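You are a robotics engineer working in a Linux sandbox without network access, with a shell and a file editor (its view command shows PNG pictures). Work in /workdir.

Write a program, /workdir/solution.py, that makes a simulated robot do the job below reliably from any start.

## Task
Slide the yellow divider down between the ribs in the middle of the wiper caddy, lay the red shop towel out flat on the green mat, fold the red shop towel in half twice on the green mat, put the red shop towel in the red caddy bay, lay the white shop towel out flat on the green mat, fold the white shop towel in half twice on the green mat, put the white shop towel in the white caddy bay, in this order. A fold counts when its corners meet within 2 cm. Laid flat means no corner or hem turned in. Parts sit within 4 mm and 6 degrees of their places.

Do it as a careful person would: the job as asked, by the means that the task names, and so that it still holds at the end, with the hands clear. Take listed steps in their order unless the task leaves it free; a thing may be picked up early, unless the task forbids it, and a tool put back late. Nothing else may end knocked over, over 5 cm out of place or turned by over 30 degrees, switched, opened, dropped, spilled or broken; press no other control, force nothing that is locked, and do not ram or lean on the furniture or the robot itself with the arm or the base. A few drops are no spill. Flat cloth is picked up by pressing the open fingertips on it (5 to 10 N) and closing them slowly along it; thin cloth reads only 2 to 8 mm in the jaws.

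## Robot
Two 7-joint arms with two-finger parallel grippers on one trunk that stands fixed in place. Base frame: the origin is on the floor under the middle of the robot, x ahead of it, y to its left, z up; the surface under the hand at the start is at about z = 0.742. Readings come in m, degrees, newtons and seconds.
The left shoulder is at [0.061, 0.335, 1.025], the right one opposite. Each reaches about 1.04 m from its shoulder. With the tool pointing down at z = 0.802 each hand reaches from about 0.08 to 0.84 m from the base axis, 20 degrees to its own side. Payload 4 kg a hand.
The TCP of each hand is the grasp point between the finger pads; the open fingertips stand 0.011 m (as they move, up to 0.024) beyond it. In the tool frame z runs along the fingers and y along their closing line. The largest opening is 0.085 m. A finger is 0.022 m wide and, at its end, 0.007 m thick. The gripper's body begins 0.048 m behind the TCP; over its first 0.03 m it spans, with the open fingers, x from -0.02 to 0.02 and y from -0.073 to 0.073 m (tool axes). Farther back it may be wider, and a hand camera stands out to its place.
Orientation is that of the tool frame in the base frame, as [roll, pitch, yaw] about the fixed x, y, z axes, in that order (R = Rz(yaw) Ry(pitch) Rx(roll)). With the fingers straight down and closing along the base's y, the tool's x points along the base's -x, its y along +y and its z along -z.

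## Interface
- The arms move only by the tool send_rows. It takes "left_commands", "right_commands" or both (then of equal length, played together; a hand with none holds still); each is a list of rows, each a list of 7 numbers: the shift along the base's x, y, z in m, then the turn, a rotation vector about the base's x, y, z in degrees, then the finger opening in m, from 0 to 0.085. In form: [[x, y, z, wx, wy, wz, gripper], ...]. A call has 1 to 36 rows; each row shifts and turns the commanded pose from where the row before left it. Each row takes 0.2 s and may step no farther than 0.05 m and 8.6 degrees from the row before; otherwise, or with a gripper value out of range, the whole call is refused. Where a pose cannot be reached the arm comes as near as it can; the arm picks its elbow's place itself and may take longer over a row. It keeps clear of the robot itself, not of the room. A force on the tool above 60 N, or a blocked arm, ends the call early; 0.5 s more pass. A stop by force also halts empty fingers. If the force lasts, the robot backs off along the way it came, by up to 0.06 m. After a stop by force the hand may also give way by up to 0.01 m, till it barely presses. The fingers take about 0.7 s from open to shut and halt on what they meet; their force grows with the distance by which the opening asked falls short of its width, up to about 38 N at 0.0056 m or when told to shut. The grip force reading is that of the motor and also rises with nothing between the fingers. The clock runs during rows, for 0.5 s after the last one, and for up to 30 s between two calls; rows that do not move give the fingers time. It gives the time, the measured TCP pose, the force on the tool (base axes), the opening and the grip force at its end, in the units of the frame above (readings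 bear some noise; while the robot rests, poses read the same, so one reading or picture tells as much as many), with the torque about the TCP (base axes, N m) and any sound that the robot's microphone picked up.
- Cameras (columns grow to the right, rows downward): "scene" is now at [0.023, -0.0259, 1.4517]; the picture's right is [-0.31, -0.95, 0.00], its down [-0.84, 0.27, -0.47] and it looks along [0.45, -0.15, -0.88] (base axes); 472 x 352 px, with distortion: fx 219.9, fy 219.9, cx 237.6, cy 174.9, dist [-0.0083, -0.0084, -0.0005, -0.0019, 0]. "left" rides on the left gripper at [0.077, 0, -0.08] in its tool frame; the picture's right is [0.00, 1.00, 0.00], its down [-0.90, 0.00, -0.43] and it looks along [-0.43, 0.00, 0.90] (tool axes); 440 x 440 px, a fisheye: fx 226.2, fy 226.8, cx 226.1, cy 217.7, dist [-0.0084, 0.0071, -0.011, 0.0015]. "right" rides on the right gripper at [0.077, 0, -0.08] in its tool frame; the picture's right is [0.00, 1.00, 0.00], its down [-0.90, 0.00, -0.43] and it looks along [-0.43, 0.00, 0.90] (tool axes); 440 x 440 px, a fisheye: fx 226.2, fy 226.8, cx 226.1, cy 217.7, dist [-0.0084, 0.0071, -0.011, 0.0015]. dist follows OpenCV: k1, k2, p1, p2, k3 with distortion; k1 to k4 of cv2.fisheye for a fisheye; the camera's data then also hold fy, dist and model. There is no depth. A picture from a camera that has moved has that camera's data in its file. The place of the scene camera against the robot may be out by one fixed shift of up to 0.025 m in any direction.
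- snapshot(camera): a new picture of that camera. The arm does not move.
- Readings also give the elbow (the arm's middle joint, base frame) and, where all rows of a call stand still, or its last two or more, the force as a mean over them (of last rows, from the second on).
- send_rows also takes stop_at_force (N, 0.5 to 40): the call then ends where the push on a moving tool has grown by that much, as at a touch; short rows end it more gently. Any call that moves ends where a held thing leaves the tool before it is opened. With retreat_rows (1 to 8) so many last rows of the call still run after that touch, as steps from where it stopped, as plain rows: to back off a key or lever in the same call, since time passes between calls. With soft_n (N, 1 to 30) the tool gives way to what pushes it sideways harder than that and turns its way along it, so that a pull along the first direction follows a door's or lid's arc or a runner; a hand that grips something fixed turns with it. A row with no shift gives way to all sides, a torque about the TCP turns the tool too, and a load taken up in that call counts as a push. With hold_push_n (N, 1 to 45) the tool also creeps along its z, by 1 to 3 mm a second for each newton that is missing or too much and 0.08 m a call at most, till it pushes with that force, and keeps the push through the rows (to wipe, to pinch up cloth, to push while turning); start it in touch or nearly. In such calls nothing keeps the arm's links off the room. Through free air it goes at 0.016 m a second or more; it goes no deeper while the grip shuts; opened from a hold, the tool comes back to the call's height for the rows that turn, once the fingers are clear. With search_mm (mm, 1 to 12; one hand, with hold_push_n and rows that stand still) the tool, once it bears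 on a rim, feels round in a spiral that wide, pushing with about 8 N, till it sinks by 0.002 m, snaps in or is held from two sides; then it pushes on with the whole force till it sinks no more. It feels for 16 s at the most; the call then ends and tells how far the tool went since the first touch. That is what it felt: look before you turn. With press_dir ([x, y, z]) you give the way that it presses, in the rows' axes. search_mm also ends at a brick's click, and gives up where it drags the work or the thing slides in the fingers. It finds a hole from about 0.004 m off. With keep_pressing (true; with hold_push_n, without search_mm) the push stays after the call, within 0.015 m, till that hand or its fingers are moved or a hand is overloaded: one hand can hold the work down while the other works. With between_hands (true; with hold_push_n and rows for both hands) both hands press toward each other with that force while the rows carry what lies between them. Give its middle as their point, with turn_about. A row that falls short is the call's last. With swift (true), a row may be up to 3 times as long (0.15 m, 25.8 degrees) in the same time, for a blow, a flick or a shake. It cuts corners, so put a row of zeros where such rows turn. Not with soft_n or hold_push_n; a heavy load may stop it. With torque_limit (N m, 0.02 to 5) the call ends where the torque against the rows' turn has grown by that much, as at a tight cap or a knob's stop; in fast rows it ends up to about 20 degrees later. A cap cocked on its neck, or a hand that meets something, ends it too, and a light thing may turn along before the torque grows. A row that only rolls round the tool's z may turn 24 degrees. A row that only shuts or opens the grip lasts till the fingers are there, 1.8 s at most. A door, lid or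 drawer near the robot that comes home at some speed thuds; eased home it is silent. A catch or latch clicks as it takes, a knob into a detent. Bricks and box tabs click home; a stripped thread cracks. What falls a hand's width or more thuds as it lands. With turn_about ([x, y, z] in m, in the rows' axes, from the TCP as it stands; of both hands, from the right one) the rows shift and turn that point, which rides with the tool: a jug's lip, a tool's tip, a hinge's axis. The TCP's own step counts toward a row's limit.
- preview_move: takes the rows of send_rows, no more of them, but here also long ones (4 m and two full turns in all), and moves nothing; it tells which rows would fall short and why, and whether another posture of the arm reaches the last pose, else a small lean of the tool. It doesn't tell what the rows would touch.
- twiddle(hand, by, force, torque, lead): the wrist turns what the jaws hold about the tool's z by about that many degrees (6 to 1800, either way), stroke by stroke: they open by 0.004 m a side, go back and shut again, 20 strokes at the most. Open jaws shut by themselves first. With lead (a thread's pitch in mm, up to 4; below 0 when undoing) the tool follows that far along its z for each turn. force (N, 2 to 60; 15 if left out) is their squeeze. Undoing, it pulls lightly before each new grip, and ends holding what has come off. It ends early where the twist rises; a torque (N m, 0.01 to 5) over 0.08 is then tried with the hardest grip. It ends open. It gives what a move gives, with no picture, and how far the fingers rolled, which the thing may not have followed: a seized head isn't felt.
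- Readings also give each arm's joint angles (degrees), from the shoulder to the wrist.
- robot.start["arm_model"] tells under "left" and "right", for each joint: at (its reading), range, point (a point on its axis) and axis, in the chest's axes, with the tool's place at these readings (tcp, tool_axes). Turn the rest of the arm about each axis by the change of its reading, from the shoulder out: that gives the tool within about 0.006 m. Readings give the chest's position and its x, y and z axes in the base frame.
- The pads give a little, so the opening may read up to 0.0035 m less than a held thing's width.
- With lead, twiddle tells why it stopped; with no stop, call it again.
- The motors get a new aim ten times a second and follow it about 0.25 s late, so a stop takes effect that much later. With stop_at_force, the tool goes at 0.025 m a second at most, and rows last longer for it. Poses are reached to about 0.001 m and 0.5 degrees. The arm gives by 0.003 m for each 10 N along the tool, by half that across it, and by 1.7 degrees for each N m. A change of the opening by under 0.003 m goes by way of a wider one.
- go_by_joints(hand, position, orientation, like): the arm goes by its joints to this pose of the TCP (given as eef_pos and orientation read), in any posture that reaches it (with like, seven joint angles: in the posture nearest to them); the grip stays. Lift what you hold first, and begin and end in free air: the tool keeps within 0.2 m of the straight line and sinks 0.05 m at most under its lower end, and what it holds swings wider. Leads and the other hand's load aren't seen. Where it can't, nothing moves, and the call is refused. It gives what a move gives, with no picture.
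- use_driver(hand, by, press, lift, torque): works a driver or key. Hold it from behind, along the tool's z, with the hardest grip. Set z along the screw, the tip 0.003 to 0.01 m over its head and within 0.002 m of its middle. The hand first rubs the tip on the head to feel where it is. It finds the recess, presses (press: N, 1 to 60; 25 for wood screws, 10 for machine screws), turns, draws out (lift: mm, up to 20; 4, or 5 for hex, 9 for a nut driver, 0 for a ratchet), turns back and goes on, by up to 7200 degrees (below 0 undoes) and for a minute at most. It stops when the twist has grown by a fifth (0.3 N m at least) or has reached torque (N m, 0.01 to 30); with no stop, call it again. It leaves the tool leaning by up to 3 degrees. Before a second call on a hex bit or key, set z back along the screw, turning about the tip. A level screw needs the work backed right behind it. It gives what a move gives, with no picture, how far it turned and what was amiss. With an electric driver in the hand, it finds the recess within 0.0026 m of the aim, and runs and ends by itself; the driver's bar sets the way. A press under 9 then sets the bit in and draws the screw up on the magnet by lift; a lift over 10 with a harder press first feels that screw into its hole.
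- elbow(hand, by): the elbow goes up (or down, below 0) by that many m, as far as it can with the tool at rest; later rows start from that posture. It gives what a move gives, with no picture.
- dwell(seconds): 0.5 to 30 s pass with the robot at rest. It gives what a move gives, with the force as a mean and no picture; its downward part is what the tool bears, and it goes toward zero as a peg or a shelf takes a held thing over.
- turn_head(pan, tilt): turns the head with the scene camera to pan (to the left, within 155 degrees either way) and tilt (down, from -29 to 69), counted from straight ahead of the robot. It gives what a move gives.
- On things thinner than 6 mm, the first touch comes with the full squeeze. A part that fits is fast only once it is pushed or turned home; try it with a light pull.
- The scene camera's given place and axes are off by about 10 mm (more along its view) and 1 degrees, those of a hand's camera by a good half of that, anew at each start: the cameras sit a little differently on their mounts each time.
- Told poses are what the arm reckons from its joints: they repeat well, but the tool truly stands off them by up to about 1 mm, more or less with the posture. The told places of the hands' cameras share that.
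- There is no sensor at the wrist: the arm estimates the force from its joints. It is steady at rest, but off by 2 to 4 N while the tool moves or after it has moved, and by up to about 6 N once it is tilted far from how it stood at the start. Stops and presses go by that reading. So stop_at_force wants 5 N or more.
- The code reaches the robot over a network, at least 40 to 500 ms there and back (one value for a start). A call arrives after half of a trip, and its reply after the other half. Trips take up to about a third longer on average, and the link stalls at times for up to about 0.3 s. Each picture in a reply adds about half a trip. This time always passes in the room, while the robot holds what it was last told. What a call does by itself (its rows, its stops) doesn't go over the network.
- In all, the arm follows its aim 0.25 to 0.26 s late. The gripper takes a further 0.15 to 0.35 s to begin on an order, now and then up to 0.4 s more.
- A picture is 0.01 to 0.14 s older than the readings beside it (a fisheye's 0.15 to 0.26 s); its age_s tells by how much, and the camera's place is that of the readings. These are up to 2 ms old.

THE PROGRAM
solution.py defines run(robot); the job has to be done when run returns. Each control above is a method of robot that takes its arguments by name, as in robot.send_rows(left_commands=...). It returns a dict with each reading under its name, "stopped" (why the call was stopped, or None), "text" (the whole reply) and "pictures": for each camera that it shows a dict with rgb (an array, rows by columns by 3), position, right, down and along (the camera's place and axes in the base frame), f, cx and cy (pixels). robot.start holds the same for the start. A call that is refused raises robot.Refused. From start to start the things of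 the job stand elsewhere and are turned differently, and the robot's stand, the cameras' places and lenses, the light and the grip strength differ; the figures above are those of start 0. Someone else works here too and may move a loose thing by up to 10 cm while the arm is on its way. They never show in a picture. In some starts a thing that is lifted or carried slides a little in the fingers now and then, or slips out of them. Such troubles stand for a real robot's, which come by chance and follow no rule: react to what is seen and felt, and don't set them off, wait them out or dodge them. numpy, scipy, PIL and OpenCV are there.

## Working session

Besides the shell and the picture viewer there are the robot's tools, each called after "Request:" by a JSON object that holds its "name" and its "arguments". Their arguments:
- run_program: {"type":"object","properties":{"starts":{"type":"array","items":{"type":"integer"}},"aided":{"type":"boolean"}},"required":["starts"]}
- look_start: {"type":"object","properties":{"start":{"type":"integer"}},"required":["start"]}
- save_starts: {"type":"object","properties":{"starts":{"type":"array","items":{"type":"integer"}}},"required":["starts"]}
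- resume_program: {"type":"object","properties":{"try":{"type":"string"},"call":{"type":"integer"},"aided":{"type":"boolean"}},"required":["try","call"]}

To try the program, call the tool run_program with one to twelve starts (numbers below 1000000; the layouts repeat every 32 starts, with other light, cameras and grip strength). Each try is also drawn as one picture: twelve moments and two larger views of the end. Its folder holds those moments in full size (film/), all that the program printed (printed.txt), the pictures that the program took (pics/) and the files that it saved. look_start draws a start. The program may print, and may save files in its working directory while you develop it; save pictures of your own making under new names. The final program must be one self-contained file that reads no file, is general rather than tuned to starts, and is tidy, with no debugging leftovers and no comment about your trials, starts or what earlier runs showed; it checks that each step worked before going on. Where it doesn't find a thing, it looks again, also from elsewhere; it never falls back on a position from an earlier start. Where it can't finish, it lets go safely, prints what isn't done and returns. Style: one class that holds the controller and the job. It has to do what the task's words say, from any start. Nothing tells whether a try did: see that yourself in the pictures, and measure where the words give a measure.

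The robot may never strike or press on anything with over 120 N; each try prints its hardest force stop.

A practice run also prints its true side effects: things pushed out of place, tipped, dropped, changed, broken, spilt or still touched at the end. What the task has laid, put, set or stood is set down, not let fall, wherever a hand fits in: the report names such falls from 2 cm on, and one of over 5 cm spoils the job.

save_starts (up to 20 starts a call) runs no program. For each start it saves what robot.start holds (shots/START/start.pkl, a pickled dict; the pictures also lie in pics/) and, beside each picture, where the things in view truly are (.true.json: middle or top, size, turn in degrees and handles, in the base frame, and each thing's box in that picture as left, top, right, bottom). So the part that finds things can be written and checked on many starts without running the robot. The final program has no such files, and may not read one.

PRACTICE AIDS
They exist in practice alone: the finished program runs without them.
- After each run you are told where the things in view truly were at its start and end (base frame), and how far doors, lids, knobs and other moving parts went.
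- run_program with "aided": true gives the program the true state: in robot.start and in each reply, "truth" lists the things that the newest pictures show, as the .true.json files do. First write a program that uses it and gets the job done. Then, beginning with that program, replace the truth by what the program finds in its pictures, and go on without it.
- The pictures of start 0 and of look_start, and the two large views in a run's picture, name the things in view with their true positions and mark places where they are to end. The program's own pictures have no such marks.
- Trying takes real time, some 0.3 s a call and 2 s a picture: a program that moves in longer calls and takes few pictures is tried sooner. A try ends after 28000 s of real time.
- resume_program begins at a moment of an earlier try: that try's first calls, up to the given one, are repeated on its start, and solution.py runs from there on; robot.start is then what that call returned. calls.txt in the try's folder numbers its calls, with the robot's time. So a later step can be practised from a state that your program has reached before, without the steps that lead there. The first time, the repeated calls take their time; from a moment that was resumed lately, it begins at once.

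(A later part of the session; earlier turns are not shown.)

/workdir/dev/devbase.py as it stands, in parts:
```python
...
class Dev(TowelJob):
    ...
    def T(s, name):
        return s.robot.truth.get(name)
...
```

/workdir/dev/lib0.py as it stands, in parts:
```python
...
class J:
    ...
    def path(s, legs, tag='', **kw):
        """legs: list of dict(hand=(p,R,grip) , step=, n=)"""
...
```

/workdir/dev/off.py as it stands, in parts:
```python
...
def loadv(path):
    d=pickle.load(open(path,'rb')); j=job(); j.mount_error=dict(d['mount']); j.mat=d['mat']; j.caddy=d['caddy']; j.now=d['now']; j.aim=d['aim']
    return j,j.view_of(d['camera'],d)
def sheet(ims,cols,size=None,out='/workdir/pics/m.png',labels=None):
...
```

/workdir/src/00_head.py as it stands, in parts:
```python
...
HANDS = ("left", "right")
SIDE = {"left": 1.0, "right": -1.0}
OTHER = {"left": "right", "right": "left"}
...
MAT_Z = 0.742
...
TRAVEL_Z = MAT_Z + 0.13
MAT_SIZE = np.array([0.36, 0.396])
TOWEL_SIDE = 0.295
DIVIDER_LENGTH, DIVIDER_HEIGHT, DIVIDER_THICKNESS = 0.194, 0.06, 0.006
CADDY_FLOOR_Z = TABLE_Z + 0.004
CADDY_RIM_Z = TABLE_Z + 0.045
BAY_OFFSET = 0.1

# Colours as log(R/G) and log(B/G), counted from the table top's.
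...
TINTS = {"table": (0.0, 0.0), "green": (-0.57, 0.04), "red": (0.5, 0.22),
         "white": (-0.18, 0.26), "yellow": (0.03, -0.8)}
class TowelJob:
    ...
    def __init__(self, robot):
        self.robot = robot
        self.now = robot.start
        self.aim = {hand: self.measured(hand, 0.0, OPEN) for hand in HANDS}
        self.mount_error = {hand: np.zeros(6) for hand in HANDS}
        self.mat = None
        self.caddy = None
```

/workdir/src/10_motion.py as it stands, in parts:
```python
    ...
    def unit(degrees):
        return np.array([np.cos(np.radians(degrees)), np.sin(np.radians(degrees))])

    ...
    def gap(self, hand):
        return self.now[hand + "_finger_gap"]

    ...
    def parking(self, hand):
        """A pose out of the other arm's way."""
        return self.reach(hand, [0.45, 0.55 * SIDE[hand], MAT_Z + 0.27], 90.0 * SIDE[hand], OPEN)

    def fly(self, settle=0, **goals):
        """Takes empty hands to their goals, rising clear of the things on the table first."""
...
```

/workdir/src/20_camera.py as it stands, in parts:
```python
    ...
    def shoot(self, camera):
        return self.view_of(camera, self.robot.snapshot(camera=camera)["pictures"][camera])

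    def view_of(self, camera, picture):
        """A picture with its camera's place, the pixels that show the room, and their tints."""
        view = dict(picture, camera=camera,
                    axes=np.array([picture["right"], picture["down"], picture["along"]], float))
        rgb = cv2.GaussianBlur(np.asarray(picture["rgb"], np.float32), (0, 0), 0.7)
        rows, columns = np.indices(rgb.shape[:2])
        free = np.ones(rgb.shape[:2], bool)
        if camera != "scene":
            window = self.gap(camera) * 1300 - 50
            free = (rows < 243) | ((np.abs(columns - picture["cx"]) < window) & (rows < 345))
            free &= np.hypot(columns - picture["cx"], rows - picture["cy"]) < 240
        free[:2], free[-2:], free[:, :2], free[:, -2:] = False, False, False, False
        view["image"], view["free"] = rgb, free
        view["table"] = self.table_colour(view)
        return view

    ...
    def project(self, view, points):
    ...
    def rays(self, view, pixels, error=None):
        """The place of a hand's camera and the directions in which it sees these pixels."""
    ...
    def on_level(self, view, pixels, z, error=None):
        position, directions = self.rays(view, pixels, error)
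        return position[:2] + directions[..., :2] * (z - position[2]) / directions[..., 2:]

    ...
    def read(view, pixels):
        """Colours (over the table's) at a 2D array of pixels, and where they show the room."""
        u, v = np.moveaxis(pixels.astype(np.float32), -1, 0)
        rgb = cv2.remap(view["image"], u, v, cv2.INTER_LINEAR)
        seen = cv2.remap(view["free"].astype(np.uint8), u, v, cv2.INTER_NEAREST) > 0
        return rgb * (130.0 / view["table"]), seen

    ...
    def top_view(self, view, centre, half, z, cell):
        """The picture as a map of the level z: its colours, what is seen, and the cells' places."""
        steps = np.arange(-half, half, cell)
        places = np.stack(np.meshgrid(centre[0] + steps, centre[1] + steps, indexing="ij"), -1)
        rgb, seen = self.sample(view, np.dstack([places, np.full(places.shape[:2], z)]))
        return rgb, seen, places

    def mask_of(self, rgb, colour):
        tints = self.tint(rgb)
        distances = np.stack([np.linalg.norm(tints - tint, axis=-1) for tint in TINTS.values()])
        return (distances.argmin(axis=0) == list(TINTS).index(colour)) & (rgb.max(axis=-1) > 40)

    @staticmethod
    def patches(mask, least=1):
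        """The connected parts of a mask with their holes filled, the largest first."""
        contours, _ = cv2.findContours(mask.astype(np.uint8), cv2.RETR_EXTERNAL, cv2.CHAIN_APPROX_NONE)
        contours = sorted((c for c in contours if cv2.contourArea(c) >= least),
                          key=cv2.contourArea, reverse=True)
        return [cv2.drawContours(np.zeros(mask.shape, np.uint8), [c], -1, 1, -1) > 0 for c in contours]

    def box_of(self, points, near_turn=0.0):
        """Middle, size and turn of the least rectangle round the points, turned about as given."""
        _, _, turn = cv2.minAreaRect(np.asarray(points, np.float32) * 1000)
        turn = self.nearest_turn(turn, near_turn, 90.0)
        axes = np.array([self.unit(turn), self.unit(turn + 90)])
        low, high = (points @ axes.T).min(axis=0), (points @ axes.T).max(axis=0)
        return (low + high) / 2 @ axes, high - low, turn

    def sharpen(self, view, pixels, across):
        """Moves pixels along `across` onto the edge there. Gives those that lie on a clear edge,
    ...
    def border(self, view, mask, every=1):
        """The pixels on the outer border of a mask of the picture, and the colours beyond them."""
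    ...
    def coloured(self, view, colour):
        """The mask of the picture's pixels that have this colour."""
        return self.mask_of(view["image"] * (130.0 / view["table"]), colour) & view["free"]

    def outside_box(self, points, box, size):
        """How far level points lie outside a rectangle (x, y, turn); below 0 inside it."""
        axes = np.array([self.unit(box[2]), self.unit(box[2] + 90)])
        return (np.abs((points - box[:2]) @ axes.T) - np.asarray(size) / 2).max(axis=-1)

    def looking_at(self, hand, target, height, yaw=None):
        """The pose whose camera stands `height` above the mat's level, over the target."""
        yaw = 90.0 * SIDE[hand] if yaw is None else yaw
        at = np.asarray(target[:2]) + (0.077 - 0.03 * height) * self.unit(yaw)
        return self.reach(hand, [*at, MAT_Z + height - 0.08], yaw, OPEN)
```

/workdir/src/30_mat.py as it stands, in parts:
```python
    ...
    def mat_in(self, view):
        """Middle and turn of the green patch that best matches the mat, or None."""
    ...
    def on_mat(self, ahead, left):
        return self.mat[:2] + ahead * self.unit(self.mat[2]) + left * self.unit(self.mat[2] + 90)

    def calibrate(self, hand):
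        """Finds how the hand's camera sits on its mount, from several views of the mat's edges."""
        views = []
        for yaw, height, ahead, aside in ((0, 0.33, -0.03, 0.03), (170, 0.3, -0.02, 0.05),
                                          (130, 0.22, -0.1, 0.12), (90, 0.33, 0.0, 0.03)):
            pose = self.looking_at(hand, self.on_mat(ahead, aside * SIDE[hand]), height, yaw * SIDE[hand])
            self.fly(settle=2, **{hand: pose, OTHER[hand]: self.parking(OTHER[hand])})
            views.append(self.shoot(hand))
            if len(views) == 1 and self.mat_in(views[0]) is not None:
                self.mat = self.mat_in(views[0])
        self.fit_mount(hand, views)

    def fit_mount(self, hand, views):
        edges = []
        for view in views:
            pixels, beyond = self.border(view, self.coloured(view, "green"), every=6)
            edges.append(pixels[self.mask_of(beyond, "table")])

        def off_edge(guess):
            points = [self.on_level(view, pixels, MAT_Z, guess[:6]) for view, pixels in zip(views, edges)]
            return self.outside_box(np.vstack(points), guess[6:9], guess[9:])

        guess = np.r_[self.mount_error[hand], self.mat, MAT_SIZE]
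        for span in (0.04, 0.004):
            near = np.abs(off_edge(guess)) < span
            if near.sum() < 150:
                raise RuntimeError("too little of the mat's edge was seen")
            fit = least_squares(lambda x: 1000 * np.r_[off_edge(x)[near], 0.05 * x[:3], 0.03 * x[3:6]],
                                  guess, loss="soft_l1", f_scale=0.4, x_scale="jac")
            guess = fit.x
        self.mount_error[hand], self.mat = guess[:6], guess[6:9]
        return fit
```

```bash
cd /workdir && python3 - <<'E'
s=open('src/00_head.py').read()
s=s.replace("MAT_SIZE = np.array([0.36, 0.396])","MAT_SIZE = np.array([0.365, 0.4])")
s=s.replace("DIVIDER_LENGTH, DIVIDER_HEIGHT, DIVIDER_THICKNESS = 0.194, 0.06, 0.006\n","DIVIDER_SIZE = np.array([0.194, 0.006, 0.06])\nDIVIDER_CORNERS = np.array(list(itertools.product((-0.5, 0.5), repeat=3))) * DIVIDER_SIZE\n")
s=s.replace("BAY_OFFSET = 0.1\n","SEATED_Z = CADDY_FLOOR_Z + DIVIDER_SIZE[2] / 2\nBAY_OFFSET = 0.1\nLABEL_SIZE = np.array([0.165, 0.17])\n")
s=s.replace("        self.mat = None\n","        self.survey = []\n        self.mat = None\n")
open('src/00_head.py','w').write(s)
s=open('src/30_mat.py').read()
s=s.replace("0.05 * x[:3], 0.03 * x[3:6]],\n                                  guess,","0.05 * x[:3], 0.03 * x[3:6],\n                                                       3.0 * (x[9:] - MAT_SIZE)],\n                                guess,")
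s=s.replace("        self.fit_mount(hand, views)\n","        self.fit_mount(hand, views)\n        self.survey += views\n")
s=s.replace('''    def calibrate''','''    def search(self, finder, name, views=()):
        """What `finder` finds in these views or, failing that, in new ones from all round the mat."""
        for view in views:
            found = finder(view)
            if found is not None:
                return found
        for hand, ahead, aside, yaw in (("right", 0.05, 0.0, 0), ("right", 0.05, 0.3, 90),
                                        ("left", 0.05, 0.3, 90), ("right", 0.2, 0.1, 90),
                                        ("left", 0.2, 0.1, 90), ("left", -0.05, 0.0, 0)):
            pose = self.looking_at(hand, self.on_mat(ahead, aside * SIDE[hand]), 0.38, yaw * SIDE[hand])
            found = finder(self.look(hand, pose))
            if found is not None:
                return found
        raise RuntimeError(f"the {name} was not found")

    def calibrate''')
s=s.replace('''            self.fly(settle=2, **{hand: pose, OTHER[hand]: self.parking(OTHER[hand])})
            views.append(self.shoot(hand))
''','''            views.append(self.look(hand, pose))
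''')
open('src/30_mat.py','w').write(s)
s=open('src/20_camera.py').read()
s=s.rstrip('\n')+'''

    def look(self, hand, pose):
        self.fly(settle=2, **{hand: pose, OTHER[hand]: self.parking(OTHER[hand])})
        return self.shoot(hand)

'''
open('src/20_camera.py','w').write(s)
E
cat > src/40_divider.py <<'E'

    # ------------------------------------------------------------------ seeing caddy and divider

    def caddy_in(self, view):
        """The caddy's middle and the bearing of its red bay, from the bays' labels, or None."""
        cell = 0.004
        rgb, seen, places = self.top_view(view, self.mat, 0.72, CADDY_FLOOR_Z, cell)
        pale = self.mask_of(rgb, "white") & seen
        bare = (self.mask_of(rgb, "table") | self.mask_of(rgb, "green")) & seen
        for patch in self.patches(self.mask_of(rgb, "red") & seen, 0.3 * LABEL_SIZE.prod() / cell ** 2):
            rim = (cv2.dilate(patch.astype(np.uint8), np.ones((7, 7))) > 0) & ~patch & seen
            middle, _, turn = self.box_of(places[patch])
            scores = {}
            for way in turn + 90.0 * np.arange(4):
                other = np.r_[middle - 1.8 * BAY_OFFSET * self.unit(way), way]
                area = self.outside_box(places, other, (0.16, 0.08)) < 0
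                scores[way] = np.mean((pale & (rgb[..., 1] > 140))[area]) - 5 * np.mean(bare[area])
            way = max(scores, key=scores.get)
            if pale[rim].mean() > 0.5 and scores[way] > 0.15:
                along = places[patch] @ self.unit(way)
                back = middle @ self.unit(way) - along.min() + BAY_OFFSET - LABEL_SIZE[0] / 2
                return np.r_[middle - back * self.unit(way), way]
        return None

    def fit_caddy(self, view, caddy):
        """Refines the caddy's pose on the edges of its labels, seen from above."""
        def off_label(points, guess):
            return np.min([self.outside_box(points, guess[:3] + np.r_[bay * self.unit(guess[2]), 0.0],
                                            LABEL_SIZE + guess[3]) for bay in (-BAY_OFFSET, BAY_OFFSET)], axis=0)

        guess = np.r_[caddy, 0.0]
        pixels, _ = self.border(view, self.coloured(view, "red"), every=2)
        for span in (0.03, 0.004, 0.002):
            points = self.on_level(view, pixels, CADDY_FLOOR_Z)
            points = points[np.abs(off_label(points, guess)) < span]
            if len(points) < 40:
                raise RuntimeError("the caddy's labels were not seen well")
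            guess = least_squares(lambda x: 1000 * np.r_[off_label(points, x), 3.0 * x[3]], guess,
                                  loss="soft_l1", f_scale=0.3, x_scale="jac").x
            pixels = self.label_edges(view, guess[:3])
        return guess[:3]

    def label_edges(self, view, caddy):
        spots, ways = [], []
        for bay, side in itertools.product((-BAY_OFFSET, BAY_OFFSET), range(4)):
            outward, along = self.unit(caddy[2] + 90 * side), self.unit(caddy[2] + 90 * side + 90)
            if side % 2 or outward @ self.unit(caddy[2]) * bay < 0:
                middle = caddy[:2] + bay * self.unit(caddy[2]) + outward * LABEL_SIZE[side % 2] / 2
                for offset in np.linspace(-0.075, 0.075, 15 if side % 2 else 50):
                    spots.append([*(middle + offset * along), CADDY_FLOOR_Z])
                    ways.append([*(0.001 * outward), 0.0])
        pixels = self.project(view, spots)
        pixels, beyond = self.sharpen(view, pixels, self.project(view, np.add(spots, ways)) - pixels)
        return pixels[~self.mask_of(beyond, "yellow")]

    @staticmethod
    def off_divider(plate, position, directions):
        """The angles by which sight lines pass outside the divider. A plate is its middle and its
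        rotation, whose axes run along its length, its thickness and its height."""
        sights = plate[0] + plate[1].apply(DIVIDER_CORNERS) - position
        normals = np.cross(sights[:, None], sights[None])[~np.eye(8, dtype=bool)]
        normals /= np.linalg.norm(normals, axis=1, keepdims=True) + 1e-15
        return (directions @ normals[(normals @ sights.T < 1e-9).all(axis=1)].T).max(axis=-1)

    def fit_divider(self, view, plate, slack):
        """Fits the plate to the yellow outline; `slack` tells how freely it shifts and turns along
        its axes. Gives the plate and the share by which it covers the yellow of the picture."""
        def moved(x):
            return plate[0] + plate[1].apply(x[:3] * slack[:3]), \
                plate[1] * Rotation.from_rotvec(x[3:6] * slack[3:], degrees=True)

        rows, columns = np.indices(view["free"].shape)
        position, grid = self.rays(view, np.dstack([columns, rows]))
        region = self.off_divider(plate, position, grid) < 0.2
        yellow = self.coloured(view, "yellow") & region
        pixels, beyond = self.border(view, yellow)
        _, directions = self.rays(view, pixels[beyond.max(axis=1) > 75])
        if len(directions) < 40:
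            return plate, 0.0
        x = least_squares(lambda x: np.r_[view["f"] * self.off_divider(moved(x), position, directions) - x[6], x],
                          np.zeros(7), loss="soft_l1", f_scale=0.4).x
        lit = (view["image"] * (130.0 / view["table"])).max(axis=-1) > 75
        model = (view["f"] * self.off_divider(moved(x), position, grid) < 1.0) & view["free"] & (lit | yellow)
        return moved(x), (model & yellow).sum() / (model | yellow).sum()

    def divider_in(self, view):
        """The divider's plate, standing or lying, or None."""
        cell = 0.003
        rgb, seen, places = self.top_view(view, self.mat, 0.66, SEATED_Z, cell)
        best = (None, 0.7)
        for patch in self.patches(self.mask_of(rgb, "yellow") & seen, 20)[:2]:
            middle, size, turn = self.box_of(places[patch])
            turn += 90.0 * (size[1] > size[0])
            for lying, end in itertools.product((False, True), (0.0, -0.5, 0.5)):
                at = np.r_[middle + end * (DIVIDER_SIZE[0] - size.max()) * self.unit(turn), SEATED_Z]
                if lying:
                    at = np.r_[self.on_level(view, self.project(view, at), MAT_Z + 0.003), MAT_Z + 0.003]
                plate = at, Rotation.from_euler("xz", [90.0 * lying, turn], degrees=True)
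                slack = [0.03, 0.001, 0.03, 0.3, 10.0, 0.3] if lying else [0.03, 0.03, 0.0003, 0.2, 0.2, 10.0]
                best = max(best, self.fit_divider(view, plate, np.array(slack)), key=lambda fit: fit[1])
        return best[0]
E
cat > /tmp/a.py <<'E'
import sys; sys.path.insert(0,'/workdir/dev')
from off import *
import time
for s in (0,2,7,8,23,30):
  mount={}
  for h in HANDS:
    fs=sorted(glob.glob(f'/workdir/runs/010_start{s}/v*{h}_calibrate.pkl'))
    if len(fs)<4: continue
    vs=[loadv(f) for f in fs]; j=vs[-1][0]; j.mount_error[h]=np.zeros(6); views=[v for _,v in vs]
    m=j.mat_in(views[0])
    if m is not None: j.mat=m
    fit=j.fit_mount(h,views); mount[h]=j.mount_error[h]
    print(s,h,fit.x, 'rms %.2f'%np.sqrt(np.mean(fit.fun**2)))
    if h=='left' : continue
    for f in sorted(glob.glob(f'/workdir/runs/010_start{s}/v*{h}_*.pkl')):
        _,v=loadv(f); T=v['truth']
        t=time.time(); c=j.caddy_in(v); p=j.divider_in(v); t=time.time()-t
        out=f[-22:-4]+' %.1fs'%t
        if c is not None:
            out+=f" caddy {1000*(c[:2]-T['wiper caddy']['centre'][:2])} {c[2]:.1f}"
            try:
                c=j.fit_caddy(v,c); out+=f" -> {np.round(1000*(c[:2]-T['wiper caddy']['centre'][:2]),1)} {c[2]:.2f}"
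            except RuntimeError as e: out+=' fail'
        if p is not None:
            out+=f" | div {np.round(1000*(p[0]-T['yellow divider']['centre']),1)} {np.round(p[1].as_euler('xyz',degrees=True),1)} {T['yellow divider']['yaw']}"
        print('   ',out)
E
python3 /tmp/a.py
```

```text
0 left [ 0.0032 -0.0008 -0.0039 -0.0022  0.0029  0.0113  0.4835 -0.1391  0.2929  0.365   0.4   ] rms 0.27
0 right [-0.0051  0.0005 -0.0066  0.0089 -0.0029  0.      0.4827 -0.1394  0.0799  0.3649  0.4001] rms 0.19
    10_right_calibrate 0.6s caddy [  1.2078 -10.4097] 0.0 -> [-5.1 -7. ] 0.21 | div [-0.5  2.1 -0. ] [-0.   0.  96.5] -84.0
    12_right_calibrate 0.1s caddy [  1.2078 -10.4097] 0.0 -> [  1.4 -16.5] 0.03
    14_right_calibrate 0.1s
    16_right_calibrate 0.6s caddy [  1.2078 -10.4097] 0.0 fail | div [-1.5  1.2  0.1] [-0.1  0.1 95.8] -84.0
2 left [ 0.0056  0.0009  0.0025 -0.001   0.0034 -0.0029  0.5849 -0.0405 -0.0108  0.3653  0.4   ] rms 0.28
2 right [ 0.0012  0.0026  0.0065  0.0108 -0.0015  0.0036  0.5838 -0.0407 -0.1838  0.3652  0.3997] rms 0.38
    10_right_calibrate 0.6s caddy [ 2.2955 -9.7076] 0.0 -> [-9.4 -7.8] -0.33 | div [ 1.6 -4.  -0. ] [-0.  -0.  90.8] -89.0
    12_right_calibrate 0.1s caddy [  2.2955 -11.7076] 0.0 -> [  0.7 -17.2] -0.15
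    14_right_calibrate 0.1s
    16_right_calibrate 0.6s | div [ 0.9 -1.   0.1] [-0.   0.  91.6] -89.0
7 left [-0.0097  0.0014 -0.0018  0.0033 -0.0072  0.0052  0.5837 -0.0909  0.0614  0.3649  0.4003] rms 0.25
7 right [-0.0025 -0.0012 -0.0009 -0.003  -0.0034 -0.0081  0.5828 -0.089   0.0672  0.365   0.4   ] rms 0.32
    10_right_calibrate 0.6s caddy [  1.2693 -10.0296] 0.0 -> [-5.7 -7.7] -0.27 | div [ 1.2  2.  -0. ] [-0.   0.  82.7] -97.0
    12_right_calibrate 0.1s caddy [ 1.2693 -8.0296] 0.0 -> [  1.2 -16.7] -0.06
    14_right_calibrate 0.1s
    16_right_calibrate 0.5s caddy [ 1.2693 -8.0296] 0.0 -> [-8.  -7.9] 0.24 | div [ 30.8   0.1 -28.8] [90.  -0.1 82.9] -97.0
    t7/v0018_right_run 0.7s | div [0.4 1.9 0.2] [-0.2  0.  82.9] -97.0
    t7/v0020_right_run 0.1s caddy [ 1.2693 -0.0296] 0.0 -> [0.9 1.5] 0.09
    t7/v0022_right_run 0.6s | div [-0.2  1.7  0. ] [-0.   0.  82.8] -97.0
    t7/v0024_right_run 0.5s
    t7/v0026_right_run 0.6s
    t7/v0028_right_run 0.5s
8 left [ 0.0009  0.0007 -0.0077  0.0071 -0.0001  0.0117  0.5804 -0.1903  0.0619  0.3649  0.4001] rms 0.24
8 right [ 0.0026 -0.0032 -0.0055  0.0043 -0.0105  0.0059  0.5823 -0.1891  0.3249  0.3649  0.4   ] rms 0.28
    10_right_calibrate 0.6s caddy [ 4.7698 -8.1143] 0.0 -> [-5.5 -6.1] 0.46 | div [-2.9  1.2  0.1] [-0.1 -0.  88.3] -92.0
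    12_right_calibrate 0.1s caddy [ 4.7698 -6.1143] 0.0 -> [-5.  -5.8] 0.64
    14_right_calibrate 0.1s caddy [ 4.7698 -6.1143] 0.0 fail
    16_right_calibrate 0.6s caddy [ -0.0499 -12.4023] 3.8 -> [-6.8 -7.3] 0.18 | div [-2.8  1.2  0.1] [-0.1 -0.  88.2] -92.0
    t8/v0018_right_run 0.7s | div [0.3 0.1 0.1] [-0.1  0.  88. ] -92.0
    t8/v0020_right_run 0.1s caddy [ 0.7698 -0.1143] 0.0 -> [0.5 0.4] 0.37
    t8/v0022_right_run 0.6s
    t8/v0024_right_run 0.1s
    t8/v0026_right_run 0.5s
    t8/v0028_right_run 0.6s
    t8/v0032_right_run 0.6s
    t8/v0034_right_run 0.6s caddy [ 0.7698 51.8857] 0.0 -> [1.3 0.5] 0.31
    t8/v0036_right_run 0.6s caddy [ 1.7698 44.8857] 0.0 -> [ 1.5 -0.5] 0.29
    t8/v0039_right_run 0.6s caddy [ 1.7698 -1.1143] 0.0 -> [0.4 0. ] 0.35
23 left [-0.0091 -0.0067 -0.0086  0.005  -0.0071 -0.0089  0.4817 -0.1897  0.1893  0.365   0.4001] rms 0.25
23 right [ 0.0004  0.0041  0.0023  0.0063  0.0012 -0.0031  0.4826 -0.1904 -0.0404  0.365   0.3999] rms 0.25
    10_right_calibrate 0.6s caddy [ 1.0728 -9.4222] 0.0 -> [-7.6 -7.5] 0.11 | div [ 30.9   4.  -29. ] [90.  -0.1 93.1] -88.0
    12_right_calibrate 0.1s caddy [  1.0728 -11.4222] 0.0 -> [  0.5 -16.3] -0.05
    14_right_calibrate 0.1s
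    16_right_calibrate 0.5s caddy [ 1.0728 -9.4222] 0.0 -> [-7.6 -8.5] 0.14 | div [-2.5  0.1  0.1] [-0.1  0.1 92.4] -88.0
30 left [-0.0033  0.0031 -0.0067 -0.     -0.006   0.0042  0.5835  0.0101  0.0813  0.365   0.4002] rms 0.31
```

```bash
cd /workdir && cat > /tmp/a.py <<'E'
import sys; sys.path.insert(0,'/workdir/dev')
from off import *
ims=[]
for s,n in ((8,'0022'),(8,'0024'),(8,'0034'),(8,'0039')):
    j,v=loadv(f'/workdir/runs/010_start{s}/v{n}_right_run.pkl'); T=v['truth']['yellow divider']
    plate=np.array(T['centre']),Rotation.from_euler('z',T['yaw'],degrees=True)
    p,iou=j.fit_divider(v,plate,np.array([0.03, 0.03, 0.0003, 0.2, 0.2, 10.0])); print(iou,p[0]-plate[0],p[1].as_euler('xyz',degrees=True),T['yaw'])
    im=v['rgb'].copy(); y=j.coloured(v,'yellow'); im[y]=(255,0,255)
    im=cv2.resize(im,None,fx=3,fy=3,interpolation=cv2.INTER_NEAREST)
    px,b=j.border(v,y)
    for q in px: cv2.circle(im,tuple(np.round(q*3+1).astype(int)),0,(0,255,0),-1)
    ims.append(im[:1050,450:850])
sheet(ims,4)
E
python3 /tmp/a.py
```

```text
0.43603411513859275 [ 0.0022  0.0313 -0.    ] [  0.0167   0.0021 -91.9515] -92.0
0.3555284056200366 [ 0.0003 -0.0029  0.    ] [  0.0005  -0.0071 -91.9142] -92.0
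0.17503217503217502 [ 0.0003  0.0001 -0.    ] [ -0.0001   0.0008 -89.8541] -90.0
0.3728813559322034 [ 0.0001  0.001  -0.    ] [  0.0003  -0.0167 -89.7929] -90.0
```

View /workdir/pics/m.png

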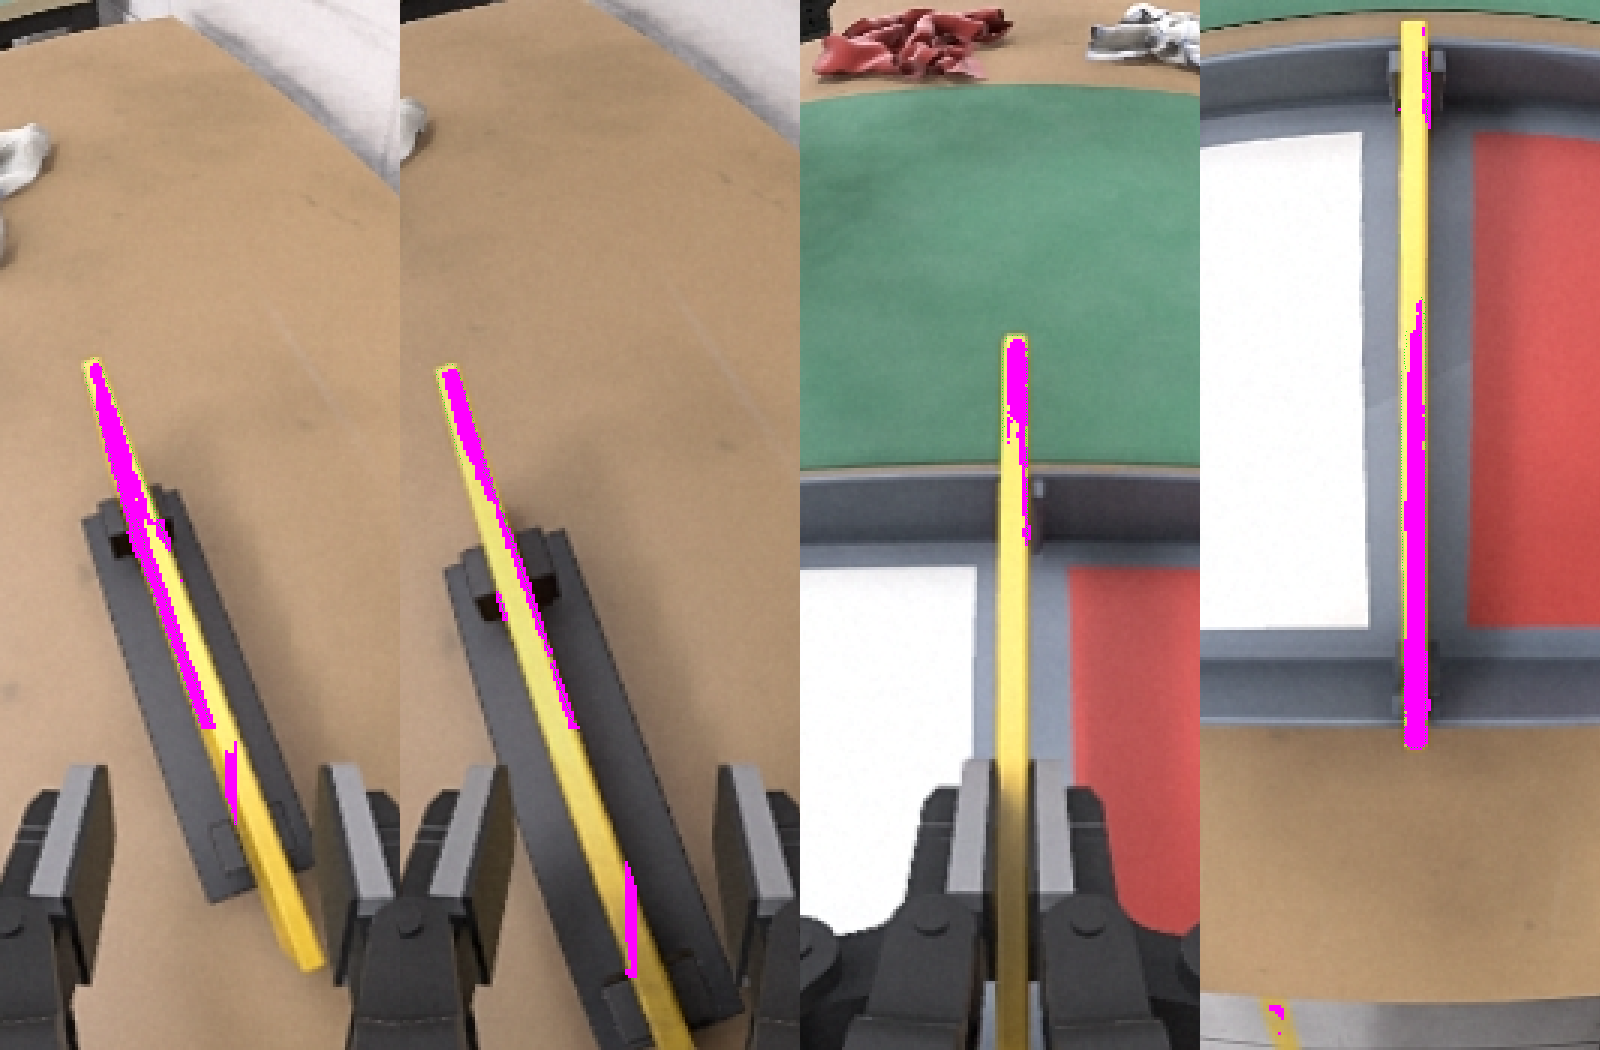

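```bash
cd /workdir && python3 - <<'E'
s=open('src/00_head.py').read()
a=s.index('TINTS = '); b=s.index('\n\nclass')
s=s[:a]+'''TINTS = (("table", (0.0, 0.0)), ("green", (-0.57, 0.04)), ("red", (0.5, 0.22)),
         ("white", (-0.18, 0.26)), ("yellow", (0.03, -0.8)), ("yellow", (-0.17, -0.27)))
'''+s[b:]
open('src/00_head.py','w').write(s)
s=open('src/20_camera.py').read()
s=s.replace('''        distances = np.stack([np.linalg.norm(tints - tint, axis=-1) for tint in TINTS.values()])
        return (distances.argmin(axis=0) == list(TINTS).index(colour)) & (rgb.max(axis=-1) > 40)
''','''        nearest = np.argmin([np.linalg.norm(tints - tint, axis=-1) for _, tint in TINTS], axis=0)
        return np.array([name == colour for name, _ in TINTS])[nearest] & (rgb.max(axis=-1) > 40)
''')
s=s.replace("window = self.gap(camera) * 1300 - 50","window = max(self.gap(camera) * 1300 - 50, self.gap(camera) * 600 - 8)")
open('src/20_camera.py','w').write(s)
E
python3 /tmp/a.py
```

```text
0.9439095856006697 [ 0.0004 -0.001   0.    ] [  0.0617  -0.0082 -91.9648] -92.0
0.9528555001916443 [ 0.0003 -0.0026 -0.    ] [  0.0006   0.0008 -91.9346] -92.0
0.8913881748071979 [ 0.0004  0.0001 -0.    ] [ -0.0005   0.004  -89.7824] -90.0
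0.8861011549183592 [ 0.0001  0.0006 -0.0006] [ -0.       0.0071 -89.7391] -90.0
```

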